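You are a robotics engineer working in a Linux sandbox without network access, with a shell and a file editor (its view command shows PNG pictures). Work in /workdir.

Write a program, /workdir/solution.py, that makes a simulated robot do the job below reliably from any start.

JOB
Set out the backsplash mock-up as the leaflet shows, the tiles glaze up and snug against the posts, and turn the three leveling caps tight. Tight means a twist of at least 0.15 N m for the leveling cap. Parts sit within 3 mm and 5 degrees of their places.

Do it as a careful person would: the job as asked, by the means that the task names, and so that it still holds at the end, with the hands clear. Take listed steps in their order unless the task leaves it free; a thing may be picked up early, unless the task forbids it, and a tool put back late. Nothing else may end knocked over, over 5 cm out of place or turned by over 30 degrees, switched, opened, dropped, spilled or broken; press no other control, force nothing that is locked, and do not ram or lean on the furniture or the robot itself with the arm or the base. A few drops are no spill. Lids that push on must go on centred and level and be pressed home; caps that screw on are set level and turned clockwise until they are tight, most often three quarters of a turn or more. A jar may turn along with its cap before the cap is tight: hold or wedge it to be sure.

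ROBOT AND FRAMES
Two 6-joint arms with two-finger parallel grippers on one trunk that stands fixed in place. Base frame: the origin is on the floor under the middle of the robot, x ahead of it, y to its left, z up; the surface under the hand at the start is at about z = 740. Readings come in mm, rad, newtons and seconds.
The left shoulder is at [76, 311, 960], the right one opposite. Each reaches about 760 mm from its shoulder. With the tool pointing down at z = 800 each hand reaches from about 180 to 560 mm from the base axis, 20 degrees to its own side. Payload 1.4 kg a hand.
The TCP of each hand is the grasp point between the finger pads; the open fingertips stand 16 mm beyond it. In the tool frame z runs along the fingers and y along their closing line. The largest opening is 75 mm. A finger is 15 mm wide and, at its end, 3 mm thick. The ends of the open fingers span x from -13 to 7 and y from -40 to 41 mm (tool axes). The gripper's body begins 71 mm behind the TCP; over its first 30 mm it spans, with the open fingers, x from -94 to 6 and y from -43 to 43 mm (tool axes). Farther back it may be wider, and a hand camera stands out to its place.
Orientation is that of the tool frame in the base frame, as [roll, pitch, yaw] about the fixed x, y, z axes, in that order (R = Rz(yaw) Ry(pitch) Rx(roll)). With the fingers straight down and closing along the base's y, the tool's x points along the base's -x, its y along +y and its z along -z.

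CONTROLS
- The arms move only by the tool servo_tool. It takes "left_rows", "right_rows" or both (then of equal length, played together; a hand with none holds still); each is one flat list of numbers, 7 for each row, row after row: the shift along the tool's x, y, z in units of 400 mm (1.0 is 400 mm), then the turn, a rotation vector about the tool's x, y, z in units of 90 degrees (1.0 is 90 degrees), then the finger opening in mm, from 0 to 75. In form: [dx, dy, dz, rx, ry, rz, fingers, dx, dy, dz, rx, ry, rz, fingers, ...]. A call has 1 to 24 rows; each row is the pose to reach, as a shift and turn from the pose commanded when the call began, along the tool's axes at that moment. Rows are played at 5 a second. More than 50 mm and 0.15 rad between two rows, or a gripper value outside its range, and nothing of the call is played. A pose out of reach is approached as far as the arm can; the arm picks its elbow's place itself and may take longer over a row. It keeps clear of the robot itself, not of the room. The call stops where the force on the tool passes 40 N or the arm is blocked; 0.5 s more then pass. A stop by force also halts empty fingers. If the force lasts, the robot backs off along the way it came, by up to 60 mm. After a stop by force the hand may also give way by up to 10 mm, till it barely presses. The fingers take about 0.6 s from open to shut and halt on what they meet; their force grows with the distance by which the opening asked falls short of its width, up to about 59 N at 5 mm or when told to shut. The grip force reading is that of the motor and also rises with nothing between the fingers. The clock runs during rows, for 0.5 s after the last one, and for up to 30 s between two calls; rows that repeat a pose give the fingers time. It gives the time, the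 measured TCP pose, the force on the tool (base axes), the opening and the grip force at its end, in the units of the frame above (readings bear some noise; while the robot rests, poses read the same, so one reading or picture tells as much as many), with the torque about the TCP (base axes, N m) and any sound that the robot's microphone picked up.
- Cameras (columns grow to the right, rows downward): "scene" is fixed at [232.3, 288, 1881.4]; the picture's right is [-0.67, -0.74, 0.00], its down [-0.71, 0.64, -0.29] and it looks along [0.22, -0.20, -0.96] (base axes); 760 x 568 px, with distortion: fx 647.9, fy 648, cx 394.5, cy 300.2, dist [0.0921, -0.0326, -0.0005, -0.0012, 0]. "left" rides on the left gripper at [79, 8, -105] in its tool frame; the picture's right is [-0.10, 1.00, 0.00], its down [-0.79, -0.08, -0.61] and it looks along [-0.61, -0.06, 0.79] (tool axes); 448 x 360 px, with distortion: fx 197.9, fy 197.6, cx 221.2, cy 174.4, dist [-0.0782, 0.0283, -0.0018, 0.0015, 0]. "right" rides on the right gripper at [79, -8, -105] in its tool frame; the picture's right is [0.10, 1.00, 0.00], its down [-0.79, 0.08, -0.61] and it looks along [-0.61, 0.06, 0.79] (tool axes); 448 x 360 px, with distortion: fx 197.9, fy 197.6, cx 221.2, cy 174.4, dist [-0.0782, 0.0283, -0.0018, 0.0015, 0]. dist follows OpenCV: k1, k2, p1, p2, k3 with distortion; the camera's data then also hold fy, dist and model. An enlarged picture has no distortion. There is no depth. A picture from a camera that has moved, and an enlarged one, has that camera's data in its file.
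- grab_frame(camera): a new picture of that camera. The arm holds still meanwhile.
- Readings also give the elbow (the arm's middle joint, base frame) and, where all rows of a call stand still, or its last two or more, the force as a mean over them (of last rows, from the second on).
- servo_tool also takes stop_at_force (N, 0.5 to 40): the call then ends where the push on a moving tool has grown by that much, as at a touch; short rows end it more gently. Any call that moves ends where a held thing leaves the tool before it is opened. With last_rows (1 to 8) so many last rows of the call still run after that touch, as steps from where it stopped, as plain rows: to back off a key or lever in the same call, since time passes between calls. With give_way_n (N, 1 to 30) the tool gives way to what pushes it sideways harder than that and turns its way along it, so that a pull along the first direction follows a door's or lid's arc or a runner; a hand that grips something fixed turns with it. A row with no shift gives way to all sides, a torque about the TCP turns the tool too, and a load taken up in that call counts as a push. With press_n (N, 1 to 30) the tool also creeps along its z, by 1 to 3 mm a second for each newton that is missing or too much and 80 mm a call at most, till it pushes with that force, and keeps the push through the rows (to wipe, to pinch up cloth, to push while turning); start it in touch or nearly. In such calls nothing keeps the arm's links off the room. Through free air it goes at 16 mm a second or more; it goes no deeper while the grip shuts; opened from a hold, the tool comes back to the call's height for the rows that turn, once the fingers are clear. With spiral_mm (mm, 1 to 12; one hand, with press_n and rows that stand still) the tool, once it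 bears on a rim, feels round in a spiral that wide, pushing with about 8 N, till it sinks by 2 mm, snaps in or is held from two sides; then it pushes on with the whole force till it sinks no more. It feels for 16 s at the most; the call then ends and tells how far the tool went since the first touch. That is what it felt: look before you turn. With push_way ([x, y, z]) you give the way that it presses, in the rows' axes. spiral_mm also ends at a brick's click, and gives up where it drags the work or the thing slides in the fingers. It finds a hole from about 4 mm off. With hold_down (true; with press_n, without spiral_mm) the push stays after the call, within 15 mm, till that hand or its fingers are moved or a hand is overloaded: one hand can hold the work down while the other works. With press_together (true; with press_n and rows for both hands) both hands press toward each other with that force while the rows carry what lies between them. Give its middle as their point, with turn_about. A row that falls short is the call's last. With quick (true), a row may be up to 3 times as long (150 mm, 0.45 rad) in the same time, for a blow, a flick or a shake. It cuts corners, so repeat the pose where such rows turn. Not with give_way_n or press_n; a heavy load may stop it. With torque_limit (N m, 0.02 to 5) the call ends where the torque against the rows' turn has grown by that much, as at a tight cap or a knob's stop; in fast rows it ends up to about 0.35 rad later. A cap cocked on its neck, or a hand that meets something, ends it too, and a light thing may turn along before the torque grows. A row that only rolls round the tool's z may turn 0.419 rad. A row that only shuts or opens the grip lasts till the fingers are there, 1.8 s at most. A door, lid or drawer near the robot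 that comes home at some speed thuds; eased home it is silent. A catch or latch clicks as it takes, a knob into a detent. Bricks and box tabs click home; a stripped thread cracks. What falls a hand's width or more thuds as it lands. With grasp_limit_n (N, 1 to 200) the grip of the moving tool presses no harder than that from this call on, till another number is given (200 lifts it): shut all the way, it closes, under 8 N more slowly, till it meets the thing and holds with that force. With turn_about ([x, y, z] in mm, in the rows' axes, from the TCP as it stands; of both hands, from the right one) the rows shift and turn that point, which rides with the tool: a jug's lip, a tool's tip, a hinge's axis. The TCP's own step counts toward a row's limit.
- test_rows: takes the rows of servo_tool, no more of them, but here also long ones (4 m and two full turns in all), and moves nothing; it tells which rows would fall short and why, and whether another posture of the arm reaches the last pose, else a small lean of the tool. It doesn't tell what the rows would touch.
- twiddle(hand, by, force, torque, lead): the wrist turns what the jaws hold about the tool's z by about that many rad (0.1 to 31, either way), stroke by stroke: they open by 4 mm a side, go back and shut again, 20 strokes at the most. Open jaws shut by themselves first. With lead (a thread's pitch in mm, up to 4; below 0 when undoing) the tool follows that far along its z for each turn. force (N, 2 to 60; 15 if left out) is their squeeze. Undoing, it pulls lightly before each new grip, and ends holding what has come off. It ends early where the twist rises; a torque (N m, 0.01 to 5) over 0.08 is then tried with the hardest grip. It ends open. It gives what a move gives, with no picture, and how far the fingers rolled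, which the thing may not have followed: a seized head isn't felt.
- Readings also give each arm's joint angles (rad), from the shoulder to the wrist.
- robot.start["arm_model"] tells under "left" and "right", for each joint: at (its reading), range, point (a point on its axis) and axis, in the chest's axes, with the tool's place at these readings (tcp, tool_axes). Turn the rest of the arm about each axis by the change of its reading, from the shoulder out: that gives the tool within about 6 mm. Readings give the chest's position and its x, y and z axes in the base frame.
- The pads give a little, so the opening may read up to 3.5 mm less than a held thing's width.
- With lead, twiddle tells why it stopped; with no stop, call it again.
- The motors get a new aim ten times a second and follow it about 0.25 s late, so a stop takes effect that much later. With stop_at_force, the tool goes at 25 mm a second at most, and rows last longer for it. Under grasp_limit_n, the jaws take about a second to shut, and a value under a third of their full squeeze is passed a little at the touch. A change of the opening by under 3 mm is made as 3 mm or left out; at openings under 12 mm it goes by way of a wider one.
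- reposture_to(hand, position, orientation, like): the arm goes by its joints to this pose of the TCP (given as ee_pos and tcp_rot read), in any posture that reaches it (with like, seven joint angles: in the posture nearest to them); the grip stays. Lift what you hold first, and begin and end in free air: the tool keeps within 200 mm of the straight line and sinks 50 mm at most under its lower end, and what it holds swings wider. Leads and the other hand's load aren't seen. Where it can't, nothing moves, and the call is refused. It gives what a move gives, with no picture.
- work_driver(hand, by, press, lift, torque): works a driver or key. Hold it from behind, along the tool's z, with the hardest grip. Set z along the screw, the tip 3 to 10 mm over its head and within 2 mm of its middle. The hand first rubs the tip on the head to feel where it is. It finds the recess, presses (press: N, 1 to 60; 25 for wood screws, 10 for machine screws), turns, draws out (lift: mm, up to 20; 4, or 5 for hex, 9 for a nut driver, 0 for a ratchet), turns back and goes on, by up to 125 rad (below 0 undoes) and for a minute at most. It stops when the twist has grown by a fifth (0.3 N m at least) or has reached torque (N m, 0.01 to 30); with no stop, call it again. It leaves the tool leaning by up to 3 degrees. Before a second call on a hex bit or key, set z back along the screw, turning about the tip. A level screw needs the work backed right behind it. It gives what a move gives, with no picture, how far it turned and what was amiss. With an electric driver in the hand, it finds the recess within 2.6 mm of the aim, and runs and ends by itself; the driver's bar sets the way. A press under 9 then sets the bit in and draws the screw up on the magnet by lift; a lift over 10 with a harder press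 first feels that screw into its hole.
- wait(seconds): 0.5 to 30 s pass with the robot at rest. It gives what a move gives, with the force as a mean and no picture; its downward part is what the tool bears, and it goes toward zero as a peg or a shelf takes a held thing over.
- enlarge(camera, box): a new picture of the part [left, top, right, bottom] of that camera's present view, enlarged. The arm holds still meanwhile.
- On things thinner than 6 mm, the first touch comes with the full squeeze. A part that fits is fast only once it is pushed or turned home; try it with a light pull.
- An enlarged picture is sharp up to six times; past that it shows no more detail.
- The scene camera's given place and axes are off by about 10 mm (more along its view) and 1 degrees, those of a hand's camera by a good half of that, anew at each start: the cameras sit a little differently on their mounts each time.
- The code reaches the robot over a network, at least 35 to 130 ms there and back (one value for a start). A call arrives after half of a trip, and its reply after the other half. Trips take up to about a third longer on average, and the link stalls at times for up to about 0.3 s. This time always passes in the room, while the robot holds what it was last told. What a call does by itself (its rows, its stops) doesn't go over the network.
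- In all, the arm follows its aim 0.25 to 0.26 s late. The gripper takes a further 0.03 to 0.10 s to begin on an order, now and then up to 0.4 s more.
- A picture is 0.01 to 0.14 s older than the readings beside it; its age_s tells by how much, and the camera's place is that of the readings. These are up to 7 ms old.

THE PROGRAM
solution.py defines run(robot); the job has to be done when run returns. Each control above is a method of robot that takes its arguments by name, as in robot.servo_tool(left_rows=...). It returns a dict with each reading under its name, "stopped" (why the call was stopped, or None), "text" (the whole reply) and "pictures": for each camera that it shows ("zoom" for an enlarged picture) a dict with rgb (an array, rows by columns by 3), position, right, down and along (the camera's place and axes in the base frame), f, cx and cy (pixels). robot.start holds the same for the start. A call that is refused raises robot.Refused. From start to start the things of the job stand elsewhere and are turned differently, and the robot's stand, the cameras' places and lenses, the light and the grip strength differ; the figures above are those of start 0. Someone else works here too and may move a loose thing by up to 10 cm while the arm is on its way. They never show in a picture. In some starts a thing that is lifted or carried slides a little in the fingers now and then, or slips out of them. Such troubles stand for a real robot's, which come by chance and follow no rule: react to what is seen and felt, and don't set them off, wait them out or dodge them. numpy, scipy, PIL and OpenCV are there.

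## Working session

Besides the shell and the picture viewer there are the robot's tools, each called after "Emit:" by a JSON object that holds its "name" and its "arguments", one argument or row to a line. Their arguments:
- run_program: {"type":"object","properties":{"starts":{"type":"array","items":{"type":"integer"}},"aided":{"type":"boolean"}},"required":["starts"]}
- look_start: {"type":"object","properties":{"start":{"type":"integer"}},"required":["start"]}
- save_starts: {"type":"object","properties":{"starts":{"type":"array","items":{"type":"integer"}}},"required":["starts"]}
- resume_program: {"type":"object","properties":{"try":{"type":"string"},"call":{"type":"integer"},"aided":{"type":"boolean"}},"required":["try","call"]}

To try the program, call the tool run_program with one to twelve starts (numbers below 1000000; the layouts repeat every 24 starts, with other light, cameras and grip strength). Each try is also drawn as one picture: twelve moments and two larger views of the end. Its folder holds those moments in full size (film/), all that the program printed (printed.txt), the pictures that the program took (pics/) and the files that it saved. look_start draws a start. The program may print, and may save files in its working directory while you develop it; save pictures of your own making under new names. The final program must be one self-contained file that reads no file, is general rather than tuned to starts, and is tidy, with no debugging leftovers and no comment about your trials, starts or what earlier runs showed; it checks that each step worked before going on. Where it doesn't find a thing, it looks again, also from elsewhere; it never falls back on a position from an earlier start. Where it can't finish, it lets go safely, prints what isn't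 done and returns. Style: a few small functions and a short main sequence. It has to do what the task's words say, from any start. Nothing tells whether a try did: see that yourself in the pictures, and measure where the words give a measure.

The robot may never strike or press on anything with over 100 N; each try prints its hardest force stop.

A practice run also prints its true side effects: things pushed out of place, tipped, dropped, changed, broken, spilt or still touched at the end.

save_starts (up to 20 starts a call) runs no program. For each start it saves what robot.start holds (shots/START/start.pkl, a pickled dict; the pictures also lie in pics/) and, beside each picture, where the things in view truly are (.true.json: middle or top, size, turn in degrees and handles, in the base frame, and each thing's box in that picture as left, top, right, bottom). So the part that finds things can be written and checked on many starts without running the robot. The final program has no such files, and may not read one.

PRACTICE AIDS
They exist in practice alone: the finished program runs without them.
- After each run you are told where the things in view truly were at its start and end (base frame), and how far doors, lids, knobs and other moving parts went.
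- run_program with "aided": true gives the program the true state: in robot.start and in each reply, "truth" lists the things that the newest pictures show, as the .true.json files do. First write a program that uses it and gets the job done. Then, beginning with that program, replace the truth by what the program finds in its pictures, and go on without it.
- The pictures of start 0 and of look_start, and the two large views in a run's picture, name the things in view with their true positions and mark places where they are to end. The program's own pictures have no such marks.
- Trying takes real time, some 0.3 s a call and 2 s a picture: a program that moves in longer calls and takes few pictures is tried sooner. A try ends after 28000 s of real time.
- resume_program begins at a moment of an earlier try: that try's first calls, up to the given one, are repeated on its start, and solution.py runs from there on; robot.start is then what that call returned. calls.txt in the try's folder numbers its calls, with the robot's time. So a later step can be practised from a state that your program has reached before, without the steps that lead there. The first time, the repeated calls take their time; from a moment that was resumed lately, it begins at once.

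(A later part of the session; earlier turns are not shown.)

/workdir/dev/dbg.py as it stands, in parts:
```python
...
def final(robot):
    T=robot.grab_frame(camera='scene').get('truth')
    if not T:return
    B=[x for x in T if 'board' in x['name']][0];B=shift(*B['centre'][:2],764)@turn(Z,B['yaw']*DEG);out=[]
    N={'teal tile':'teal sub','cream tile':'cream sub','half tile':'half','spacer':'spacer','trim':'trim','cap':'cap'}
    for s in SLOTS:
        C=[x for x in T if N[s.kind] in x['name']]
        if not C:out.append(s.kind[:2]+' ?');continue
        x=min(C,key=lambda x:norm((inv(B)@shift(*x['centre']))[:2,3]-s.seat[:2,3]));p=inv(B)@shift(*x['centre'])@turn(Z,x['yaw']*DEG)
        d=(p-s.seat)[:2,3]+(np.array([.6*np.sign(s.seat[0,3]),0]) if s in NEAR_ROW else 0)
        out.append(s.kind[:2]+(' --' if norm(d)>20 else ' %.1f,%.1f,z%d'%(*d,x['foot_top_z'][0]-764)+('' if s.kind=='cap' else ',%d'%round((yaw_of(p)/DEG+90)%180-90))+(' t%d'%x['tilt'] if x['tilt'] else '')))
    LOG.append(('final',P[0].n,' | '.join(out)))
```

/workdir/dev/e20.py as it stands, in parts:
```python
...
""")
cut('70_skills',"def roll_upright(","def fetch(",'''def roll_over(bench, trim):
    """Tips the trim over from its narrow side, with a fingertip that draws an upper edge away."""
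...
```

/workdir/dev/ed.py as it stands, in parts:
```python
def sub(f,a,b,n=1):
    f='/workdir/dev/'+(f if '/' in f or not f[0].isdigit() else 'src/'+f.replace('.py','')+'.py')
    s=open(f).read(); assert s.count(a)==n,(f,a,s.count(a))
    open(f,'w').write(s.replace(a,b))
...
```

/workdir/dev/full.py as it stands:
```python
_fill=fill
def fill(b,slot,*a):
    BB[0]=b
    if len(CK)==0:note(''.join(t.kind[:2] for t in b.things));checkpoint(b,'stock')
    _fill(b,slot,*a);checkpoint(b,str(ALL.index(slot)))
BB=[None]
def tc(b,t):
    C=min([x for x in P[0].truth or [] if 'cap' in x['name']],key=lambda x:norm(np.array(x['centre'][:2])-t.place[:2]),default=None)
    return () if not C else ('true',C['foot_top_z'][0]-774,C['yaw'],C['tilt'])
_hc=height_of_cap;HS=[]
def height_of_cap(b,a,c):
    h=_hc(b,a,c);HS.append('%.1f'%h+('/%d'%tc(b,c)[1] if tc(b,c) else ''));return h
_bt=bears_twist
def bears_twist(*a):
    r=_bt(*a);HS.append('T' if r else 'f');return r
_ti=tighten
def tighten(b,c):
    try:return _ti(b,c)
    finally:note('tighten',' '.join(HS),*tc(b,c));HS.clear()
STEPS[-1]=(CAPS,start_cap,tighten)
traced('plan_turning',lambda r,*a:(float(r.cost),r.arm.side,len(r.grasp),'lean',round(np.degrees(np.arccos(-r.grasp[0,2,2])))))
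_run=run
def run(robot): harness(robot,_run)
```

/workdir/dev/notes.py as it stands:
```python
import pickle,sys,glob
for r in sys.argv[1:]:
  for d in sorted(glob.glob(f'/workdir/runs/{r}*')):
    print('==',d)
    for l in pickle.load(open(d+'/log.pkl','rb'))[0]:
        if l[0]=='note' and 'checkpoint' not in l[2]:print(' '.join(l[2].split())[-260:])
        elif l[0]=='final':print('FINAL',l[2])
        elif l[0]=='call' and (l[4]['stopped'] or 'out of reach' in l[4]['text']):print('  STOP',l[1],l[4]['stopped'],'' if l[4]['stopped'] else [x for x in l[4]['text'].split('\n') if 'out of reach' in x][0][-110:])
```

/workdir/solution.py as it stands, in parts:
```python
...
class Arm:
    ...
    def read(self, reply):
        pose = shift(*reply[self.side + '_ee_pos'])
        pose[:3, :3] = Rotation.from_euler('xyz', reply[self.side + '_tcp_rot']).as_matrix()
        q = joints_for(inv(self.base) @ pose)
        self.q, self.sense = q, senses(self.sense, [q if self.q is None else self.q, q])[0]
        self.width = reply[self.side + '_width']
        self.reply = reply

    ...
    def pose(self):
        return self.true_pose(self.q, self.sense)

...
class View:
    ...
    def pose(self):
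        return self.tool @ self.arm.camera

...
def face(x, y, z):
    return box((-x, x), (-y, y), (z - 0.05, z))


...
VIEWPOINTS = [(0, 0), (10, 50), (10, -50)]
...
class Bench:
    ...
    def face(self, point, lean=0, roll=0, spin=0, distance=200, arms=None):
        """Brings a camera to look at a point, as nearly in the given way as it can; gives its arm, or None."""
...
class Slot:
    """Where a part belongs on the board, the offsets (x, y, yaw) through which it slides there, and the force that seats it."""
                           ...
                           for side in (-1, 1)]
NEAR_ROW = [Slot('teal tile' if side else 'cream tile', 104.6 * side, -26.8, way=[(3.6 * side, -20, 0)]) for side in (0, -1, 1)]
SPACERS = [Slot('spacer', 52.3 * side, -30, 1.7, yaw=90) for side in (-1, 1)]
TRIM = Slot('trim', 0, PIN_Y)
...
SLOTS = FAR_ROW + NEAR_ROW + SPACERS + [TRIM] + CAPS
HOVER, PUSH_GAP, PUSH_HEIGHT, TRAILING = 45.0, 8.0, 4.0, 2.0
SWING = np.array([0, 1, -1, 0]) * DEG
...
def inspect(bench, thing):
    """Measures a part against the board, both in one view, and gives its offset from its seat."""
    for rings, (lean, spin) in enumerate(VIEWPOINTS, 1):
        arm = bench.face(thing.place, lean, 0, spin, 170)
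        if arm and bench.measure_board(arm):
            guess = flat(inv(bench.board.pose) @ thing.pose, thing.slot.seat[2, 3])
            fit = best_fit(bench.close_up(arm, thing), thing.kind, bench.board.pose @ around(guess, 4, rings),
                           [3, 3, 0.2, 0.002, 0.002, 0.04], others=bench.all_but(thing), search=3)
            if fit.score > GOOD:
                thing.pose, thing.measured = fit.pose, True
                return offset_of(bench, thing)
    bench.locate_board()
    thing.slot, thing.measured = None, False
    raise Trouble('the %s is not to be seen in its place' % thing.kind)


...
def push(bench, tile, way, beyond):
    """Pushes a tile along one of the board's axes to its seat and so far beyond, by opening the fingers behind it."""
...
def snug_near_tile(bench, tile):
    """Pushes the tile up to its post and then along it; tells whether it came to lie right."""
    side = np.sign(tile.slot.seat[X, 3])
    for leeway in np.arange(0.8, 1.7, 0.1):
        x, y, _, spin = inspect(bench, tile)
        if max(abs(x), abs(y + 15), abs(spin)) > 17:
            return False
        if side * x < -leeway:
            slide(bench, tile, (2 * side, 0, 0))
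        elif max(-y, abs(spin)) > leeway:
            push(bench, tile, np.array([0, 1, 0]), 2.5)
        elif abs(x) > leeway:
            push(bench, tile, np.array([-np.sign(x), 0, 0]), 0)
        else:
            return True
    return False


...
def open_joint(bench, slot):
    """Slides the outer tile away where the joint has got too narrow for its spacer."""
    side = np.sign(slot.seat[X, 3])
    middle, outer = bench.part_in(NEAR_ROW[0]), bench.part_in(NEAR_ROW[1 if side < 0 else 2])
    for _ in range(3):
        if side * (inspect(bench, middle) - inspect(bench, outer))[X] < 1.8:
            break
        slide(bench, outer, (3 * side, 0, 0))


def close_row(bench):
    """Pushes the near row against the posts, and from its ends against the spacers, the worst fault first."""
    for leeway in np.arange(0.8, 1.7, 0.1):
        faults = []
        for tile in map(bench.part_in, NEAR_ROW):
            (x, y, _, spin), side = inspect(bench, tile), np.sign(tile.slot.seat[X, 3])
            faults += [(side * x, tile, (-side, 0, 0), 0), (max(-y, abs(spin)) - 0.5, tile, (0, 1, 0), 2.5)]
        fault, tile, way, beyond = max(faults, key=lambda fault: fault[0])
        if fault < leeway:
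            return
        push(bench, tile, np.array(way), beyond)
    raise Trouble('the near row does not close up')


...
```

```bash
cd /workdir/dev; cat src/10_geo* src/20_shapes* src/30_arm*
```

```text
"""Sets out the backsplash mock-up: two rows of tiles, spacers, edge trim and three leveling caps.

Lengths are in mm, poses are 4x4 matrices.  The hand cameras find the parts by colour and measure
them by fitting their edges.  Every such fit also refines a model of each arm's errors, so that
moves can be planned in the true frame of the table.
"""
from collections import defaultdict, namedtuple
from contextlib import suppress

import cv2
import numpy as np
from numpy.linalg import inv, norm
from scipy.ndimage import gaussian_filter1d, maximum_filter1d, minimum_filter
from scipy.spatial import ConvexHull
from scipy.spatial.transform import Rotation

DEG = np.pi / 180
X, Y, Z = 0, 1, 2
UP = np.array([0.0, 0.0, 1.0])


class Trouble(Exception):
    """A step did not work out."""


# ---------------------------------------------------------------- poses (all work on stacks)

def shift(x=0.0, y=0.0, z=0.0):
    place = np.stack(np.broadcast_arrays(x, y, z), -1)
    pose = np.tile(np.eye(4), place.shape[:-1] + (1, 1))
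    pose[..., :3, 3] = place
    return pose


def turn(axis, angle):
    i, j = (axis + 1) % 3, (axis + 2) % 3
    pose = np.tile(np.eye(4), np.shape(angle) + (1, 1))
    pose[..., i, i] = pose[..., j, j] = np.cos(angle)
    pose[..., j, i], pose[..., i, j] = np.sin(angle), -np.sin(angle)
    return pose


def to_pose(step):
    """The pose of a shift and a rotation vector."""
    step = np.array(step, float)
    pose = shift(step[..., 0], step[..., 1], step[..., 2])
    pose[..., :3, :3] = Rotation.from_rotvec(step[..., 3:].reshape(-1, 3)).as_matrix().reshape(pose[..., :3, :3].shape)
    return pose


def to_step(pose):
    spin = Rotation.from_matrix(pose[..., :3, :3].reshape(-1, 3, 3)).as_rotvec()
    return np.concatenate([pose[..., :3, 3], spin.reshape(pose.shape[:-2] + (3,))], -1)


def carry(pose, points):
    """Points given in the frame `pose`, in the outer frame."""
    return np.asarray(points, float) @ np.swapaxes(pose[..., :3, :3], -1, -2) + pose[..., None, :3, 3]


def yaw_of(pose):
    return np.arctan2(pose[..., 1, 0], pose[..., 0, 0])


def flat(pose, z):
    """The level pose at height z that is nearest to `pose`."""
    return shift(pose[..., 0, 3], pose[..., 1, 3], z) @ turn(Z, yaw_of(pose))


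def straight(start, end):
    """Poses along the straight way from start to end."""
    step = to_step(inv(start) @ end)
    count = int(norm(step[:3]) / 10 + norm(step[3:]) / 0.1) + 2
    return start @ to_pose(np.arange(1, count + 1)[:, None] / count * step)


def grid(*axes):
    return [values.ravel() for values in np.meshgrid(*axes, indexing='ij')]


DOWN = turn(Y, np.pi)


# ---------------------------------------------------------------- shapes

class Solid:
    """A convex body with its faces and edges."""

    def __init__(self, corners):
        self.corners = np.array(corners, float)
        hull = ConvexHull(self.corners)
        self.faces = np.unique(hull.equations.round(6), axis=0)
        edges = []
        for i, (triangle, neighbours) in enumerate(zip(hull.simplices, hull.neighbors)):
            for k, j in enumerate(neighbours):
                normals = hull.equations[[i, j], :3]
                if i < j and normals[0] @ normals[1] < 0.9999:
                    edges.append(np.vstack([self.corners[np.delete(triangle, k)], normals]))
        self.edges = np.array(edges)

    def depth(self, points):
        """How far inside the points lie; negative outside."""
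        return -(points @ self.faces[:, :3].T + self.faces[:, 3]).max(-1)

    def hides(self, points, eye, margin):
        """Whether the solid, grown by the margin, is in the way from each point to the eye."""
        start = points @ self.faces[:, :3].T + self.faces[:, 3] - margin
        rate = (eye - points) @ self.faces[:, :3].T + 1e-9
        cross = -start / rate
        return np.where(rate < 0, cross, 0).max(1).clip(0) < np.where(rate > 0, cross, 1).min(1)


def box(x, y, z):
    return Solid(np.transpose(grid(x, y, z)))


def bevelled(x, y, bottom, top, bevel):
    """An upright box, given by half its length and width, with bevelled edges."""
    cores = [(x, y - bevel, top - bevel), (x - bevel, y, top - bevel), (x - bevel, y - bevel, top)]
    return Solid(np.vstack([box((-a, a), (-b, b), (bottom, c)).corners for a, b, c in cores]))


def lathe(rings, x=0.0, y=0.0, sides=16):
    """A round body from (radius, height) pairs."""
    angles = np.arange(sides) * 2 * np.pi / sides
    return Solid([(x + r * np.cos(a), y + r * np.sin(a), z) for r, z in rings for a in angles])


TABLE, BOARD_TOP, TILE_THICK = 740.0, 764.0, 10.0
POSTS, PINS, PIN_Y = (-104.0, 0.0, 104.0), (-165.0, 165.0), -60.0
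POST_HEIGHT, PIN_HEIGHT, BLADE = 34.0, 10.0, 8.3

# The board's origin is the middle of its top; that of a part is the middle of its underside.
SHAPES = {
    'board': [box((-185, 185), (-80, 80), (-24, 0))]
    + [box((x - 11, x + 11), (-1.8, 1.8), (0, 9)) for x in POSTS]
    + [box((x - 1.8, x + 1.8), (1.8, 12), (0, 9)) for x in POSTS]
    + [lathe([(3.8, 12), (3.8, 32), (2.5, POST_HEIGHT)], x, sides=12) for x in POSTS]
    + [lathe([(3, 0), (3, 8.5), (1.8, PIN_HEIGHT)], x, PIN_Y, sides=12) for x in PINS],
    'teal tile': [box((-50, 50), (-25, 25), (0, TILE_THICK))],
    'cream tile': [box((-50, 50), (-25, 25), (0, TILE_THICK))],
    'half tile': [box((-24, 24), (-25, 25), (0, TILE_THICK))],
    'trim': [box((-174, 174), (-7, 7), (0, 11))],
    'spacer': [box((-8.7, 8.7), (-1.3, 1.3), (0, BLADE)), box((-9.8, 9.8), (-9.8, 9.8), (BLADE, 10.5)),
               bevelled(8.5, 5.8, 10.5, 24.6, 1.4)],
    'cap': [lathe([(18.2, 0), (18.2, 2.8), (13.5, 11)], sides=24),
            lathe([(14.2, 11), (13.8, 24), (12.9, 32.5), (11.7, 35)], sides=24)],
    'block': [box((-50, 50), (-23, 23), (0, 20)), box((-12, 12), (-45, 45), (0, 7))],
}
NARROWEST = {'teal tile': 40, 'cream tile': 40, 'half tile': 38, 'trim': 7, 'spacer': 6, 'cap': 16}
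WEIGHTS = {'teal tile': 1.1, 'cream tile': 1.1, 'half tile': 0.53, 'trim': 0.6, 'spacer': 0.0, 'cap': 0.1}
PRINTED_LINES = np.array([[(-172, 0, 0), (172, 0, 0)], [(-172, 52, 0), (172, 52, 0)],
                          [(-154, -46, 0), (-154, 66, 0)], [(154, -46, 0), (154, 66, 0)]], float)

# A finger's cross-sections: tool z, tool x of the back edge, thickness.  Its front edge is at x = 7.
FINGER = np.array([(16, -5, 2.5), (-11, -33, 7.0), (-40, -64, 16.0), (-58, -105, 23.0), (-70, -105, 23.0)])
FRONT, TIP, TAPER = 7.0, 16.0, 1 / 6
FINGER_EDGES = np.array([(x, y, z) for z, back, thick in np.linspace(FINGER[0], FINGER[1], 28)
                         for x in (back, FRONT) for y in (-thick, thick)])
HAND_BODY = [box((-96, 7), (-48, 48), (-92, -66)), box((-95, -15), (-30, 30), (-150, -92))]
CAMERA_BODY = box((70, 103), (-22, 22), (-138, -105))
HAND_CORNERS = np.vstack([solid.corners for solid in HAND_BODY + [CAMERA_BODY]])


def finger_solids(opening):
    return [Solid([(x, side * (opening / 2 + y), z) for z, back, thick in FINGER[i:i + 2]
                   for x in (back, FRONT) for y in (0, thick)])
            for side in (-1, 1) for i in range(len(FINGER) - 1)]


def hand_points(opening):
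    """Points on the outside of the hand, in the tool frame."""
    points = [solid.corners + 4 * np.sign(solid.corners - solid.corners.mean(0)) for solid in HAND_BODY + [CAMERA_BODY]]
    points += [(corners[:, None] + corners[None]).reshape(-1, 3) / 2 for corners in points]
    for z in (16, 12, 7, 1, -6, -14, -24, -34, -46, -58):
        back, thick = (np.interp(-z, -FINGER[:, 0], column) for column in FINGER[:, 1:].T)
        across = np.linspace(back, FRONT, int((FRONT - back) / (6 if z > -20 else 14)) + 2)
        sides = np.outer((-1, 1), opening / 2 + np.array([0, thick])).ravel()
        points.append(np.transpose(grid(across, sides, [z])))
    return np.unique(np.vstack(points), axis=0)


class Thing:
    """A thing on the table, where it was last seen."""

    def __init__(self, kind, pose, solids=None):
        self.kind, self.pose, self.solids = kind, pose, solids or SHAPES[kind]
        self.corners = np.vstack([solid.corners for solid in self.solids])
        self.slot, self.measured = None, False

    @property
    def place(self):
        return self.pose[:3, 3]

    @property
    def points(self):
        """Its corners, and more points along its length."""
        shares = np.linspace(-1, 1, int(self.corners[:, 0].max() / 10) + 1)[1:-1]
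        return np.vstack([self.corners] + [self.corners * (share, 1, 1) for share in shares])


class Relief:
    """The height of the table and of the things on it, millimetre by millimetre."""

    ORIGIN, SIZE = np.array([100, -800]), np.array([800, 1600])

    def __init__(self, things):
        heights = np.full(self.SIZE[::-1], TABLE, np.float32)
        for corners in sorted((carry(thing.pose, solid.corners) for thing in things for solid in thing.solids),
                              key=lambda corners: corners[:, 2].max()):
            hull = cv2.convexHull(np.int32((corners[:, :2] - self.ORIGIN).round()))
            cv2.fillConvexPoly(heights, hull, float(corners[:, 2].max()))
        self.grown = {0: heights}

    def clearance(self, points, margin):
        """How far each set of points lies above all that is within the margin of it, sideways."""
        if margin not in self.grown:
            shape = cv2.MORPH_ELLIPSE if margin < 12 else cv2.MORPH_RECT
            self.grown[margin] = cv2.dilate(self.grown[0], cv2.getStructuringElement(shape, (2 * margin + 1,) * 2))
        cells = np.clip(points[..., :2] - self.ORIGIN + 0.5, 0, self.SIZE - 1).astype(int)
        return (points[..., 2] - self.grown[margin][cells[..., 1], cells[..., 0]]).min(-1)


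# ---------------------------------------------------------------- the arms

LINKS = [shift(), shift(x=20), shift(z=264), shift(245, 0, 60), shift(x=74), shift()]
AXES = (Z, Y, Y, Y, Z, X)
FLANGE = shift(166.2, 0, -44) @ turn(Y, 90 * DEG)
LOWEST = np.array([-2.4, -0.5, -1.15, -1.49, -1.49, -2.01])
HIGHEST = np.array([2.4, 1.9, 1.35, 1.49, 1.49, 2.01])
STIFF_ELBOW, TAUT_ELBOW = -0.7, -0.9
DRAW_IN = np.array([0, -0.49, 1, -0.51, 0, 0])
FRICTION = np.array([0.27, 0.47, 0.58, 0.47, 0.48, 0.48]) * DEG
FRICTION_PER_LOAD = np.array([0, 0.052, 0, 0, 0, 0]) * DEG
PAYLOAD_SHARE = np.array([0, 0.2, 0.2, 1, 1, 1])
NIMBLENESS = np.array([0, 0, 0, 0.6, 2, 2]) * DEG
PLAY = 0.125 * DEG
STIFFNESS = np.array([80, 80, 80, 10, 10, 10])
MASSES = [(1, 1.0, (0, 0, 132)), (2, 1.0, (122, 0, 30)), (3, 0.5, (74, 0, 0)), (5, 1.0, (56, 0, -4))]

# An arm's errors: joint offsets, sag per N m, backlash, the stand's pose and the camera's mount.
OFFSET, SAG, BACKLASH, STAND, MOUNT = (slice(i, i + 6) for i in range(0, 30, 6))
USUAL_ERRORS = np.concatenate([np.zeros(6), np.array([0, 0.05, 0.1, 0.5, 0.5, 0.3]) * DEG,
                               np.array([0.15, 0.03, 0, 0, 0.1, 0.055]) * DEG, np.zeros(12)])
ERROR_SPREAD = np.concatenate([np.array([2, 1, 1, 3, 2, 3]) * DEG, np.array([1e-3, 0.1, 0.15, 0.4, 0.4, 0.3]) * DEG,
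                               np.array([0.06, 0.03, 0.03, 0.04, 0.06, 0.05]) * DEG,
                               [3, 3, 3, DEG, DEG, 0.01 * DEG], [7, 7, 7, 0.7 * DEG, 0.7 * DEG, 0.7 * DEG]])


def link_poses(q):
    poses = [np.eye(4)]
    for i, (link, axis) in enumerate(zip(LINKS, AXES)):
        poses.append(poses[-1] @ link @ turn(axis, q[..., i]))
    return poses[1:]


def gravity_torques(q):
    links = link_poses(q)
    torques = np.zeros(q.shape)
    for link, mass, centre in MASSES:
        for i in range(link + 1):
            lever = carry(links[link], [centre])[..., 0, :] - links[i][..., :3, 3]
            torques[..., i] += (np.cross(lever, (0, 0, -9.81e-3 * mass)) * links[i][..., :3, AXES[i]]).sum(-1)
    return torques


def jacobian(q, point=(0, 0, 12)):
    """For each joint, how fast a point of the tool frame shifts and the tool turns."""
    links = np.array(link_poses(q))
    axes = links[range(6), :3, AXES]
    return np.hstack([np.cross(axes, carry(links[-1] @ FLANGE, [point]) - links[:, :3, 3]), axes])


def count_rows(path):
    """How many rows the steps between joint positions take at full pace."""
    poses = link_poses(path)[-1] @ FLANGE
    steps = to_step(inv(poses[:-1]) @ poses[1:])
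    return np.maximum(norm(steps[:, :3], axis=1) / 30, norm(steps[:, 3:], axis=1) / 0.095)


def senses(sense, path):
    """Where each joint stands within its backlash, from -1 to 1, after each step of a path."""
    found = []
    for step in np.diff(path, axis=0):
        sense = np.clip(sense + step / PLAY, -1, 1)
        found.append(sense)
    return np.array(found)


def joints_for(pose):
    """Inverse kinematics in the arm's own frame; a pose out of reach gives a straight elbow."""
    wrist = pose @ inv(FLANGE)
    swing = np.arctan2(wrist[..., 1, 3], wrist[..., 0, 3])
    wrist = turn(Z, -swing) @ wrist
    pitch = np.arctan2(-wrist[..., 2, 0], wrist[..., 0, 0])
    out, up = wrist[..., 0, 3] - 20 - 74 * np.cos(pitch), wrist[..., 2, 3] + 74 * np.sin(pitch)
    upper, fore = 264, np.hypot(245, 60)
    bend = np.arccos(np.clip((out ** 2 + up ** 2 - upper ** 2 - fore ** 2) / (2 * upper * fore), -1, 1))
    shoulder = np.arctan2(out, up) - np.arctan2(fore * np.sin(bend), upper + fore * np.cos(bend))
    elbow = bend - np.arctan2(245, 60)
    return np.stack([swing, shoulder, elbow, pitch - shoulder - elbow, np.arcsin(wrist[..., 1, 0].clip(-1, 1)),
                     np.arctan2(-wrist[..., 1, 2], wrist[..., 1, 1])], -1)


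def slack(q):
    """How far the joints are from their limits."""
    return np.minimum(q - LOWEST, HIGHEST - q).min(-1)


def body_gap(tools):
    """How far the hand stays from the robot's own stand."""
    points = carry(tools, HAND_CORNERS)
    return np.max([points[..., 0] - 175, np.abs(points[..., 1]) - 540, points[..., 2] - 1020], 0).min(-1)


class Arm:
    """One arm: its readings, the model of its errors, and its moves."""

    def __init__(self, robot, side):
        self.robot, self.side = robot, side
        self.outward = 1 if side == 'left' else -1
        self.base = shift(60, 300 * self.outward, 960)
        self.lens = turn(Z, 5.6 * DEG * self.outward) @ shift(79.6, 0, -105) @ turn(Z, 90 * DEG) @ turn(X, -37.75 * DEG)
        self.parked = np.array([0.9 * self.outward, -0.2, 0.23, 1.3, 0, 0])
        self.errors = USUAL_ERRORS.copy()
        self.sense = np.zeros(6)
        self.opening, self.straightest, self.adrift, self.shunned = 75.0, LOWEST[2], True, []
        self.held = self.grasp = self.q = None
        self.read(robot.start)
        self.aim = self.q

    def read(self, reply):
        pose = shift(*reply[self.side + '_ee_pos'])
        pose[:3, :3] = Rotation.from_euler('xyz', reply[self.side + '_tcp_rot']).as_matrix()
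        q = joints_for(inv(self.base) @ pose)
        self.q, self.sense = q, senses(self.sense, [q if self.q is None else self.q, q])[0]
        self.width = reply[self.side + '_width']
        self.reply = reply

    def true_pose(self, q, sense=0.0, errors=None):
        """Where the tool really is when the joints read q and last moved in the given sense."""
        errors = self.errors if errors is None else errors
        bent = q + errors[..., OFFSET] + errors[..., SAG] * gravity_torques(q) - errors[..., BACKLASH] * sense
        return self.base @ to_pose(errors[..., STAND]) @ link_poses(bent)[-1] @ FLANGE

    @property
    def pose(self):
        return self.true_pose(self.q, self.sense)

    @property
    def is_parked(self):
        return np.abs(self.q - self.parked).max() < 0.1

    @property
    def camera(self):
        """The camera's true pose in the tool frame."""
        return self.lens @ to_pose(self.errors[MOUNT])

    def joints(self, pose):
        """The readings, backlash aside, at which the tool is truly at `pose`."""
        bent = joints_for(inv(self.base @ to_pose(self.errors[STAND])) @ pose)
        return bent - self.errors[OFFSET] - self.errors[SAG] * gravity_torques(bent)

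    def play(self, aims, opening=None, **options):
        """Sends joint aims as rows; tells whether they were played to the end."""
        self.opening = self.opening if opening is None else opening
        aims = np.vstack([self.aim, np.clip(aims, LOWEST - 0.03, HIGHEST + 0.03)])
        aims = np.vstack([np.linspace(start, end, int(rows / 1.5) + 2)[1:] for start, end, rows in zip(aims, aims[1:], count_rows(aims))])
        for first in range(0, len(aims), 24):
            poses = link_poses(np.vstack([self.aim, aims[first:first + 24]]))[-1] @ FLANGE
            steps = to_step(inv(poses[0]) @ poses[1:]) / np.repeat([400, np.pi / 2], 3)
            rows = np.column_stack([steps, np.full(len(steps), self.opening)])
            self.read(self.robot.servo_tool(**{self.side + '_rows': rows.ravel().tolist()}, **options))
            done = not self.reply['stopped'] and 'out of reach' not in self.reply['text']
            self.aim, self.adrift = (aims[first:first + 24][-1], self.adrift) if done else (self.q, True)
            if 'force' in str(self.reply['stopped']) and self.q[2] < TAUT_ELBOW:
                self.straightest = max(self.straightest, self.q[2] + 0.04)
            self.check_hold()
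            if not done:
                return False
        return True

    def anchor(self):
        """Sets the robot's aim anew to where the arm rests.  Rows count from it, and a stop leaves it only roughly known."""
        if self.adrift:
            self.read(self.robot.wait(seconds=1))
            aim = self.q + self.lead(self.q)
            pose = self.base @ link_poses(aim)[-1] @ FLANGE
            with suppress(self.robot.Refused):
                self.read(self.robot.reposture_to(hand=self.side, position=pose[:3, 3].tolist(),
                                                  orientation=Rotation.from_matrix(pose[:3, :3]).as_euler('xyz').tolist(),
                                                  like=list(self.reply[self.side + '_joint angles'])))
                self.aim, self.adrift = aim, bool(self.reply['stopped'])

    def check_hold(self):
        thing = self.held
        if thing and (self.width < NARROWEST[thing.kind] or 'left the tool' in str(self.reply['stopped'])):
            thing.pose, thing.slot, thing.measured, self.held = flat(self.pose @ self.grasp, TABLE), None, False, None
            self.shunned.append(self.q)
            raise Trouble('the %s is not in the fingers' % thing.kind)

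    def lead(self, q, heading=0, force=(0, 0, 0)):
        """How far the aims must be ahead of the joints to move them, bear the load and exert a force."""
        torques = jacobian(q)[:, :len(force)] @ force
        if self.held:
            torques += PAYLOAD_SHARE * jacobian(q, self.grasp[:3, 3])[:, Z] * WEIGHTS[self.held.kind]
        return heading * (FRICTION + FRICTION_PER_LOAD * np.abs(gravity_torques(q))) + torques / 1000 / STIFFNESS

    def follow(self, path, opening=None, pace=1.0, force=(0, 0, 0), relax=True, **options):
        """Moves through joint positions; tells whether nothing stopped it."""
        sense, backlash = self.sense, self.errors[BACKLASH]
        path = np.vstack([self.q - backlash * sense, path])
        rows = count_rows(path) / pace * (1 + 8 * np.maximum(STIFF_ELBOW - path[1:, 2], 0) * min(pace, 1))
        time = np.append(0, np.cumsum(rows + 1e-9))
        ticks = np.linspace(0, time[-1], int(time[-1]) + 2)
        path = np.column_stack([np.interp(ticks, time, joint) for joint in path.T])
        headings = senses(0, 1.5 * path)
        path += backlash * np.vstack([sense, senses(sense, 2 * path)])
        aims = [q + self.lead(q, heading, force) for q, heading in zip(path[1:], headings)]
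        run_up = np.linspace(self.aim, aims[0], int(count_rows(np.array([self.aim, aims[0]]))[0] / max(pace * 1.3, 0.45)) + 2)
        aims = [*run_up[1:-1], *aims, aims[-1], aims[-1]] + [path[-1] + self.lead(path[-1], 0, force)] * relax
        done = self.play(np.array(aims), opening, **options)
        if path[:, 2].min() < STIFF_ELBOW - 0.15:
            self.read(self.robot.wait(seconds=1.2))
        if done:
            self.sense = senses(sense, path + np.linspace(0, self.q - path[-1], len(path)))[-1]
        return done

    def glide(self, *poses, pace=0.3, **options):
        """Moves the tool along straight lines through the poses."""
        starts = (self.pose,) + poses
        return self.follow(np.vstack([self.joints(straight(*ends)) for ends in zip(starts, poses)]), pace=pace, **options)

    def settle_at(self, pose):
        """Glides down to a pose in free air; if it comes to rest too far off, it rises and allows for that."""
        aim = pose
        for leeway in (1, 1.3, 1.6, 2):
            self.glide(aim)
            miss = (self.pose - pose)[:3, 3]
            if np.all(np.abs(miss) < leeway * np.array([3.5, 3.5, 1.8])):
                return
            aim = shift(*-0.7 * miss.clip(-6, (6, 6, 3))) @ aim
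            self.glide(shift(z=16) @ aim)
        self.shunned, self.adrift = self.shunned + [self.q], True
        raise Trouble('the %s hand does not come to rest where it should' % self.side)

    def steer(self, pose, within, frame=np.eye(4)):
        """Aims a dip at a pose, within x, y and degrees in a level frame, by short pushes of the wrist joints."""
        extra = np.zeros((2, 6))
        rest = np.clip(self.aim, *(self.q + self.lead(self.q, side) for side in (-0.5, 0.5)))
        for _ in range(10):
            rates = jacobian(self.q, (0, 0, 0))
            weights = np.zeros((3, 6))
            weights[:2, :3] = frame[:3, :2].T @ (np.eye(3) - np.outer(rates[1, :3] / rates[1, Z], UP))
            weights[2, 5] = 1 / DEG
            weights /= np.array(within)[:, None]
            miss = weights @ np.append((pose - self.pose)[:3, 3], to_step(pose @ inv(self.pose))[3:])
            if np.abs(miss).max() < 1:
                return
            rates = weights @ rates.T * NIMBLENESS
            need = NIMBLENESS * np.linalg.solve(rates.T @ rates + np.eye(6), rates.T @ miss)
            need /= max(1, np.abs(need).max() / (2.5 * DEG))
            need[np.abs(need) < min(0.08 * DEG, 0.5 * np.abs(need).max())] = 0
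            heading, goal = np.sign(need), self.q + need
            side = (np.int32(heading > 0), range(6))
            rest = np.where(heading, goal + self.lead(goal), rest)
            push = rest + self.lead(goal, heading) - self.lead(goal) + heading * extra[side]
            self.play(np.array([push, push, rest]))
            extra[side] += np.clip(0.8 * heading * (goal - self.q), -0.2 * DEG, 0.25 * DEG)

    def dip(self, height):
        """Lowers the tool to a height, or till it bears on something, by the shoulder alone, which keeps it best on its course."""
        shoulder = np.eye(6)[1]
        start = self.aim + shoulder * (self.q + self.lead(self.q, 1) - self.aim)
        for share in (0.6, 1, 1.4):
            depth = share * (self.pose[Z, 3] - height)
            if depth > 0.7 * share:
                end = start + shoulder * depth / -jacobian(self.q)[1, Z]
                self.play(np.vstack([np.linspace(start, end, int(depth / 2) + 2), end]))
                start = self.aim
        self.play(np.array([self.aim + shoulder * (self.q + self.lead(self.q) - self.aim)]))

    def grip(self, opening, **options):
        self.play(self.aim[None], opening, **options)
```

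```bash
cd /workdir/dev; cat src/50_bench*; cat chk.py; cat sm.sh nt.sh; cat build.py
```

```text
# ---------------------------------------------------------------- the bench

SWEET_RAY = np.array([0, -0.34, 0.94])
GOOD = 0.78
VIEWPOINTS = [(0, 0), (10, 50), (10, -50)]

# Views of the board for the calibration: lean, roll, spin, distance, and a shift along the board.
CALIBRATION_VIEWS = [(5, 0, 0, 260, 0), (35, 0, 0, 230, 50), (-10, 0, 0, 190, -50), (30, 0, 60, 220, 0),
                     (0, 0, 95, 190, 50), (10, -25, 80, 200, -50), (15, -25, 0, 210, 0), (15, 25, 0, 210, 50),
                     (10, 25, -80, 200, -50), (0, 0, -95, 190, 0), (30, 0, -60, 220, 50)]


def outer_points(arm):
    """Points of the hand and of what it holds, in the tool frame."""
    return np.vstack([hand_points(arm.opening)] + ([carry(arm.grasp, arm.held.points)] if arm.held else []))


class Bench:
    """The arms and what is known of the table."""

    def __init__(self, robot):
        self.arms = [Arm(robot, 'left'), Arm(robot, 'right')]
        self.top, self.board, self.things, self.surveys = None, None, [], 0
        self.done, self.lost_on_board, self.misses = [], set(), defaultdict(list)

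    def all_but(self, *things):
        return [thing for thing in self.things if thing not in things]

    def part_in(self, slot):
        return next((thing for thing in self.things if thing.slot is slot), None)

    def on_board(self, thing, margin=0):
        return np.all(np.abs(carry(inv(self.board.pose), [thing.place])[0, :2]) < (185 + margin, 80 + margin))

    def headroom(self, points):
        """How far each set of points lies above the height at which it can pass over everything."""
        floor = np.full(points.shape[:-1], TABLE + (48 if self.board else 85))
        if self.board:
            over = np.all(np.abs(carry(inv(self.board.pose), points)[..., :2]) < (225, 120), -1)
            floor[over] = BOARD_TOP + (58 if any(thing.slot for thing in self.things if thing.kind == 'cap') else 48)
        return (points[..., 2] - floor).min(-1)

    def route(self, arm, q, spare):
        """Joint positions that rise clear of everything, swing over and come down at q."""
        points = outer_points(arm)
        poses = arm.true_pose(np.linspace(arm.q, q, 24))
        placed = carry(poses, points)
        limit = min([thing.corners[:, 0].min() - 25 for thing in self.things if thing.kind == 'leaflet'], default=700)
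        over = shift(-np.maximum(placed[..., 0].max(1) - max(limit, placed[[0, -1], :, 0].max()), 0)) @ poses
        rise = maximum_filter1d(np.maximum(spare - self.headroom(carry(over, points)), 0), 5)
        over = shift(z=rise) @ over
        over = shift(maximum_filter1d(np.maximum(-body_gap(over), 0), 3)) @ over
        path = arm.joints(np.vstack([straight(poses[0], over[0]), over, straight(over[-1], poses[-1])]))
        path += np.maximum(min(STIFF_ELBOW - 0.1, arm.q[2], q[2]) - path[:, 2:3], 0) * DRAW_IN
        return np.clip(path, LOWEST, HIGHEST)

    def travel(self, arm, q, opening=None):
        """Takes an arm to the joint position q, with the other one out of its way."""
        if slack(q) < -0.02:
            raise Trouble('the %s arm cannot reach there' % arm.side)
        for other in self.arms:
            if other is not arm and not other.is_parked and q is not arm.parked:
                self.travel(other, other.parked)
        for spare, pace in ((0, 1), (15, 0.6), (40, 0.4)):
            arm.anchor()
            if arm.follow(self.route(arm, q, spare), opening, pace):
                return arm.anchor()
        raise Trouble('the %s arm was stopped on its way' % arm.side)

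    def face(self, point, lean=0, roll=0, spin=0, distance=200, arms=None):
        """Brings a camera to look at a point, as nearly in the given way as it can; gives its arm, or None."""
        tilt, twist, farther = grid(np.arange(-40, 62, 4), (0, 40, -40, 80, -80), (0, 50))
        best = np.inf, None, None
        for arm in arms or self.arms:
            away, relief = (point - arm.base[:3, 3])[:2], Relief(self.all_but(arm.held))
            tools = (turn(Z, np.arctan2(away[1], away[0])) @ turn(Y, -(lean + tilt) * DEG)
                     @ turn(X, roll * DEG) @ turn(Z, (spin + twist) * DEG) @ DOWN)
            tools[:, :3, 3] = point - carry(tools @ arm.camera, SWEET_RAY * (distance + farther)[:, None, None])[:, 0]
            q, placed = arm.joints(tools), carry(tools, outer_points(arm))
            fine = (slack(q) > 0) & (q[:, 2] > STIFF_ELBOW) & (self.headroom(placed) > -8) & (body_gap(tools) > 8)
            cost = np.abs(tilt) + 1.5 * np.abs(twist) + farther + norm(away) / 4 + 22 * arm.is_parked
            cost[~fine | (relief.clearance(placed, 20) < 0)] = np.inf
            best = min(best, (cost.min(), arm, q[cost.argmin()]), key=lambda choice: choice[0])
        _, arm, q = best
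        if arm:
            self.travel(arm, q, None if arm.held else 75)
        return arm

    def survey(self, sideways=1):
        """Pictures of the whole table."""
        views = []
        for arm in self.arms:
            for azimuth in np.array([42, 21, 0, -21, -42]) * DEG * arm.outward:
                point = carry(flat(arm.base, TABLE) @ turn(Z, azimuth), [(440, 0, 0)])[0]
                if self.face(point, 0, 15 * arm.outward * sideways, -90 * arm.outward * sideways, 330, [arm]):
                    views.append(View(arm))
        return views

    def take_stock(self):
        """Finds the board, calibrates the arms on it, and finds the parts."""
        views = []
        for sideways in (1, -1, 0):
            views += self.survey(sideways)
            self.top, self.things = read_map(views)
            self.board = next((thing for thing in self.things if thing.kind == 'board'), None)
            if self.board:
                break
        else:
            raise Trouble('the board was not found')
        fits = []
        for arm in self.arms[::-1]:
            for lean, roll, spin, distance, aside in CALIBRATION_VIEWS:
                along = np.clip(carry(inv(self.board.pose), [arm.base[:3, 3]])[0, 0], -60, 60) + aside
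                if self.face(carry(self.board.pose, [(along, 0, 0)])[0], lean, roll, spin, distance, [arm]):
                    views.append(View(arm))
                    fit = self.find_board(views[-1], either_way=not fits)
                    if fit.score > GOOD:
                        self.board.pose = self.board.pose if fits else flat(fit.pose, BOARD_TOP)
                        fits.append(fit)
                        calibrate(self.arms, fits, self.board)
            if sum(fit.view.arm is arm for fit in fits) < 4:
                raise Trouble('the %s camera could not measure the board' % arm.side)
        self.top, things = read_map(views)
        self.things = [self.board] + [thing for thing in things if thing.kind != 'board' and not self.on_board(thing)]

    def strangers(self, views, known):
        """The parts in the views, on the table or on the board, that are not among the known ones."""
        return [thing for floor in (TABLE, BOARD_TOP) for thing in spot_things(views, floor, known)
                if thing.kind in GRIPS and self.top.depth(thing.place) > 10
                and (self.on_board(thing) if floor > TABLE else not self.on_board(thing, 5))]

    def look_again(self):
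        """Surveys the table anew, from another side, and adds the parts that are not accounted for."""
        self.surveys += 1
        self.things += self.strangers(self.survey((1, -1, 0)[self.surveys % 3]), self.things)

    def examine(self, thing):
        """Measures a thing that lies about, or near where it was, from several sides if need be; else forgets it."""
        if self.on_board(thing, 10):
            self.lost_on_board.add(thing.kind)
        for lean, spin in VIEWPOINTS + VIEWPOINTS[:1]:
            arm = self.face(thing.place, lean, 0, spin, 250 if thing.kind == 'trim' else 190)
            if arm:
                if self.measure(arm, thing, afresh=True) and (thing.kind != 'trim' or self.measure_end(thing)):
                    return True
                near = [found for found in self.strangers([View(arm)], self.all_but(thing)) if found.kind == thing.kind]
                thing.pose = min(near + [thing] * (not near), key=lambda found: norm(found.place - thing.place)).pose
        self.things.remove(thing)
        return False

    def loose(self, kind):
        """The measured parts of a kind that are not yet in place; only those on the board if some lie there."""
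        for look in range(5):
            if look:
                self.look_again()
            things = [thing for thing in self.things if thing.kind == kind and not thing.slot]
            things = [thing for thing in things if self.on_board(thing)] or things
            things = [thing for thing in things if thing.measured or self.examine(thing)]
            if sum(thing.kind == kind for thing in self.things) >= sum(slot.kind == kind for slot in SLOTS):
                self.lost_on_board.discard(kind)
            if things and kind not in self.lost_on_board:
                return things
        raise Trouble('a %s cannot be found' % kind)

    def find_board(self, view, either_way=False):
        return max((best_fit(view, 'board', around(self.board.pose @ turn(Z, angle), 20, 2), [20, 20, 15, 0.06, 0.06, 0.06],
                             pivot=view.tool, search=15) for angle in (0, np.pi)[:1 + either_way]), key=lambda fit: fit.score)

    def move_board(self, pose):
        for thing in self.things:
            if thing.slot:
                thing.pose = pose @ inv(self.board.pose) @ thing.pose
        self.board.pose = pose

    def measure_board(self, arm):
        """Updates the board, and with it all that lies on it, from a picture; tells whether that worked."""
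        view, screens = View(arm), [thing for thing in self.things if thing.slot or thing is arm.held]
        landmarks = [thing for thing in screens if thing.slot in self.done and thing.slot in BETWEEN_POSTS]
        for scale, needed in ((1, GOOD - 0.08), (4, GOOD)):
            fit = Fit(view, 'board', self.board.pose, scale * np.array([2, 2, 2, 0.006, 0.006, 0.008]),
                      flat(view.tool, BOARD_TOP), screens, 4 * scale, landmarks)
            if fit.score > needed:
                self.move_board(fit.pose)
                return True
        return False

    def locate_board(self):
        """Makes sure of the board's place from a view of the whole of it, if need be after a new survey."""
        was = self.board.pose
        for lean, spin in VIEWPOINTS:
            arm = self.face(self.board.place, lean, 0, spin, 250)
            if arm and self.measure_board(arm):
                if norm((self.board.pose - was)[:2, 3]) > 12:
                    raise Trouble('the board has moved')
                return
            for found in spot_things(self.survey(), TABLE):
                if found.kind == 'board':
                    self.move_board(found.pose @ turn(Z, np.pi * (found.pose[:3, X] @ was[:3, X] < 0)))
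        raise Trouble('the board cannot be found')

    def hover(self, arm, tool, opening=None):
        """Brings the hand to a pose given in the board's frame, and measures the board from there."""
        for first in (True, False):
            self.travel(arm, arm.joints(self.board.pose @ tool), opening)
            if arm.held:
                self.measure_held(arm)
            if self.measure_board(arm) or not first:
                return
            self.locate_board()

    def close_up(self, arm, thing, margin=22):
        middle = carry(thing.pose, [thing.corners.mean(0)])[0]
        distance = norm(middle - (arm.pose @ arm.camera)[:3, 3])
        return View(arm, middle, np.clip(0.85 * distance / (norm(np.ptp(thing.corners, axis=0)) / 2 + margin), 1, 4))

    def measure(self, arm, thing, afresh=False):
        """Updates a thing that lies about from a close picture; tells whether it was there."""
        view, others = self.close_up(arm, thing), self.all_but(thing)
        if not afresh:
            fit = Fit(view, thing.kind, thing.pose, [0.3 if thing.kind == 'trim' else 8, 8, 1.5, 0.015, 0.015, 0.1], None, others, 7)
        else:
            guesses = resting_poses(thing, BOARD_TOP if self.on_board(thing) else TABLE)
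            fit = best_fit(view, thing.kind, guesses, [8, 8, 2, 0.015, 0.015, 0.25], None, others, 10,
                           enough=GOOD if thing.kind == 'trim' else 2)
            if fit.score < 0.88 and self.on_board(thing, 40):
                guesses = [shift(z=6) @ guess for guess in ([*guesses, fit.pose] if thing.kind in TOPPLED else around(guesses[0], 12, 2))]
                fit = best_fit(view, thing.kind, guesses + [fit.pose], [8, 8, 10, 0.15, 0.15, 0.25], None, others, 10)
        printed = fit.pose[Z, 3] < BOARD_TOP - 5 and self.on_board(Thing(thing.kind, fit.pose), -5)
        if fit.score > GOOD and not printed:
            thing.pose, thing.measured = at_rest(fit.pose, thing), True
        return fit.score > GOOD and not printed

    def measure_end(self, trim, end=None):
        """Updates the trim from a close picture of an end, which alone shows where it lies lengthwise; gives that view, or None."""
        end = end or min(PINS, key=lambda x: min(norm((trim.pose @ shift(x) - arm.base)[:2, 3]) for arm in self.arms))
        aboard, point = self.on_board(trim), carry(trim.pose, [(end, 0, 0)])[0]
        for lean, spin in VIEWPOINTS:
            arm = self.face(point, lean + 12, 0, spin, 170)
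            if arm and (not aboard or self.measure_board(arm)):
                fit = best_fit(View(arm, point, 3), 'trim', trim.pose @ shift((0, 9, -9, 18, -18)),
                               [6, 2, 1, 0.01, 0.03 if aboard else 0.003, 0.03],
                               flat(trim.pose @ shift(-end), trim.place[Z]), self.all_but(trim))
                if fit.score > GOOD:
                    trim.pose = fit.pose
                    return fit.view
        return None

    def measure_held(self, arm):
        """Updates how the held thing sits in the fingers."""
        arm.held.pose = arm.pose @ arm.grasp
        view, scores = self.close_up(arm, arm.held), []
        for scale in (1, 3):
            fit = Fit(view, arm.held.kind, arm.held.pose, scale * np.array([1.5, 1, 1.2, 0.01, 0.02, 0.01]),
                      pivot=view.tool @ shift(z=10), search=4 * scale)
            if fit.score > GOOD or fit.score > 0.55 and fit.hits.mean() > 0.65 and arm.held.kind in TOPPLED:
                arm.held.pose, arm.grasp = fit.pose, arm.camera @ fit.seen
                return
            scores.append(fit.score)
        if max(scores) < 0.35:
            raise Trouble('the %s sits askew in the fingers' % arm.held.kind)


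# The turns by which a part can fall over.
TOPPLED = {'spacer': [turn(X, 44 * DEG), turn(X, 106 * DEG), turn(Y, 96.5 * DEG)], 'cap': [turn(X, 97.5 * DEG)]}


def resting_on(floor, thing, poses):
    """The poses, raised or lowered till the thing touches the floor."""
    return shift(z=floor - carry(poses, thing.corners)[..., Z].min(-1)) @ poses


def resting_poses(thing, floor):
    """The ways in which a thing may lie that look alike on the map."""
    middle = shift(z=thing.corners[:, Z].max() / 2)
    level = flat(thing.pose @ middle, 0) @ turn(Z, np.arange(12) * 30 * DEG)
    poses = [level[{'spacer': range(6), 'half tile': [0, 3]}.get(thing.kind, [0])]]
    poses += [level[:1] @ turn(X, 90 * DEG)] if thing.kind == 'trim' else [level @ fall for fall in TOPPLED.get(thing.kind, [])]
    return resting_on(floor, thing, np.vstack(poses) @ inv(middle))


def at_rest(pose, thing):
    """The measured pose of a thing, made level and set on the table or the board where it nearly is so."""
    if pose[Z, Z] > np.cos(min(2.5 * DEG, 2.5 / thing.corners[:, X].max())):
        pose = flat(pose, pose[Z, 3])
    low = carry(pose, thing.corners)[:, Z].min()
    return resting_on(next((floor for floor in (TABLE, BOARD_TOP) if -8 < low - floor < 1), low), thing, pose)
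import sys,re,numpy as np
# input lines: label bx by byaw ; kind x y yaw ...
S={'h':[(130,27),(-130,27)],'t':[(52,27),(-52,27),(104,-27),(-104,-27)],'c':[(0,-27)],'s':[(52,-30),(-52,-30)],'r':[(0,-60)],'k':[(0,0),(104,0),(-104,0)]}
for line in sys.stdin:
    p=[x.split() for x in line.split(';')];bx,by,a=map(float,p[0][1:]);c,s=np.cos(np.radians(a)),np.sin(np.radians(a));out=[]
    for k,x,y,*w in p[1:]:
        d=np.array([c*(float(x)-bx)+s*(float(y)-by),-s*(float(x)-bx)+c*(float(y)-by)]);e=min((d-q for q in S[k]),key=np.linalg.norm)
        out.append('%s %.1f,%.1f'%(k,*e)+('!' if np.linalg.norm(e)>2.4 else ''))
    print(p[0][0],' | '.join(out))
#!/bin/bash
# summary: troubles, stops, final state
python3 /workdir/dev/notes.py "$@" | grep -E "==|TROUBLE|FINAL|look_again|Error|righting|examine .* False|STOP.*(force|block|left the)" | sed 's/; the commanded.*//' | awk '{k=$0; sub(/^\[[^]]*\]/,"",k)} k!=p{print} {p=k}' | cut -c1-${W:-270}
#!/bin/bash
# short notes: hides the routine lines
python3 /workdir/dev/notes.py "$@" | grep -vE "pick (teal|cream|cap|trim|spacer).* c [01]\.[0-9]* lean [0-9]* w" | cut -c1-${W:-330}
import sys,glob,pickle,base64,zlib
src=''.join(open(f).read() for f in sorted(glob.glob('/workdir/dev/src/*.py')))
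for f in sys.argv[1:]:
    if f.startswith('ck='):
        CKS={}
        for x in f[3:].split(','):
            r,n=x.split(':');ck=pickle.load(open(f'/workdir/runs/{r}/log.pkl','rb'))[1][n];print('resume',r,'at call',ck[0]);CKS[x]=ck
        src+='\n\nCKS=pickle.loads(zlib.decompress(base64.b64decode(%r)))\n'%base64.b64encode(zlib.compress(pickle.dumps(CKS)))
    else: src+='\n\n'+open('/workdir/dev/'+f).read()
open('/workdir/solution.py','w').write(src.rstrip()+'\n')
```

```bash
cd /workdir/dev; cat ed.py; cat > e21.py <<'EOF'
from ed import *
sub('60_plan',"""NEAR_ROW = [Slot('teal tile' if side else 'cream tile', 104.6 * side, -26.8, way=[(3.6 * side, -20, 0)]) for side in (0, -1, 1)]
SPACERS = [Slot('spacer', 52.3 * side, -30, 1.7, yaw=90) for side in (-1, 1)]""",
"""NEAR_ROW = [Slot('teal tile' if side else 'cream tile', 104 * side, -26.8, way=[(4.2 * side, -20, 0)]) for side in (0, -1, 1)]
SPACERS = [Slot('spacer', 52 * side, -30, 1.7, yaw=90) for side in (-1, 1)]""")
sub('60_plan',"HOVER, PUSH_GAP, PUSH_HEIGHT, TRAILING = 45.0, 8.0, 4.0, 2.0","HOVER, PUSH_GAP, PUSH_HEIGHT, TRAILING, JOINT_ROOM = 45.0, 8.0, 4.0, 2.0, 0.6")
sub('70_skills','''    """Pushes the tile up to its post and then along it; tells whether it came to lie right."""
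    side = np.sign(tile.slot.seat[X, 3])
    for leeway in np.arange(0.8, 1.7, 0.1):
        x, y, _, spin = inspect(bench, tile)
''','''    """Pushes the tile up to its post and then along it, leaving room for the spacer; tells whether it came to lie right."""
    side = np.sign(tile.slot.seat[X, 3])
    for leeway in np.arange(0.8, 1.7, 0.1):
        x, y, _, spin = inspect(bench, tile) - (JOINT_ROOM * side, 0, 0, 0)
''')
sub('70_skills',"push(bench, tile, np.array([-np.sign(x), 0, 0]), 0)","push(bench, tile, np.array([-np.sign(x), 0, 0]), -JOINT_ROOM * abs(side))")
sub('70_skills',"if side * (inspect(bench, middle) - inspect(bench, outer))[X] < 1.8:","if side * (inspect(bench, middle) - inspect(bench, outer))[X] < 1.2:")
sub('70_skills','''the worst fault first."""
    for leeway in np.arange(0.8, 1.7, 0.1):''','''the worst fault first."""
    for leeway in np.arange(0.9, 2.1, 0.15):''')
sub('70_skills','''    """Measures a part against the board, both in one view, and gives its offset from its seat."""
    for rings, (lean, spin) in enumerate(VIEWPOINTS, 1):
        arm = bench.face(thing.place, lean, 0, spin, 170)
''','''    """Measures a part against the board, both in one view across the rows, and gives its offset from its seat."""
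    across = 80 * (abs(bench.board.pose[X, X]) > 0.7)
    for rings, (lean, spin) in enumerate(VIEWPOINTS, 1):
        arm = bench.face(thing.place, lean, 0, across + spin, 170)
''')
EOF
python3 e21.py; sed -i 's/+(np.array(\[.6\*np.sign(s.seat\[0,3\]),0\]) if s in NEAR_ROW else 0)//' dbg.py; grep -n "d=(p-s.seat)" dbg.py; python3 build.py dbg.py full.py; python3 -c "import ast;ast.parse(open('/workdir/solution.py').read())"
```

```text
def sub(f,a,b,n=1):
    f='/workdir/dev/'+(f if '/' in f or not f[0].isdigit() else 'src/'+f.replace('.py','')+'.py')
    s=open(f).read(); assert s.count(a)==n,(f,a,s.count(a))
    open(f,'w').write(s.replace(a,b))
def cut(f,a,b,new):
    f='/workdir/dev/'+(f if '/' in f or not f[0].isdigit() else 'src/'+f.replace('.py','')+'.py')
    s=open(f).read(); i=s.index(a); j=s.index(b,i+1) if b else len(s)
    open(f,'w').write(s[:i]+new+s[j:])
111:        d=(p-s.seat)[:2,3]
```

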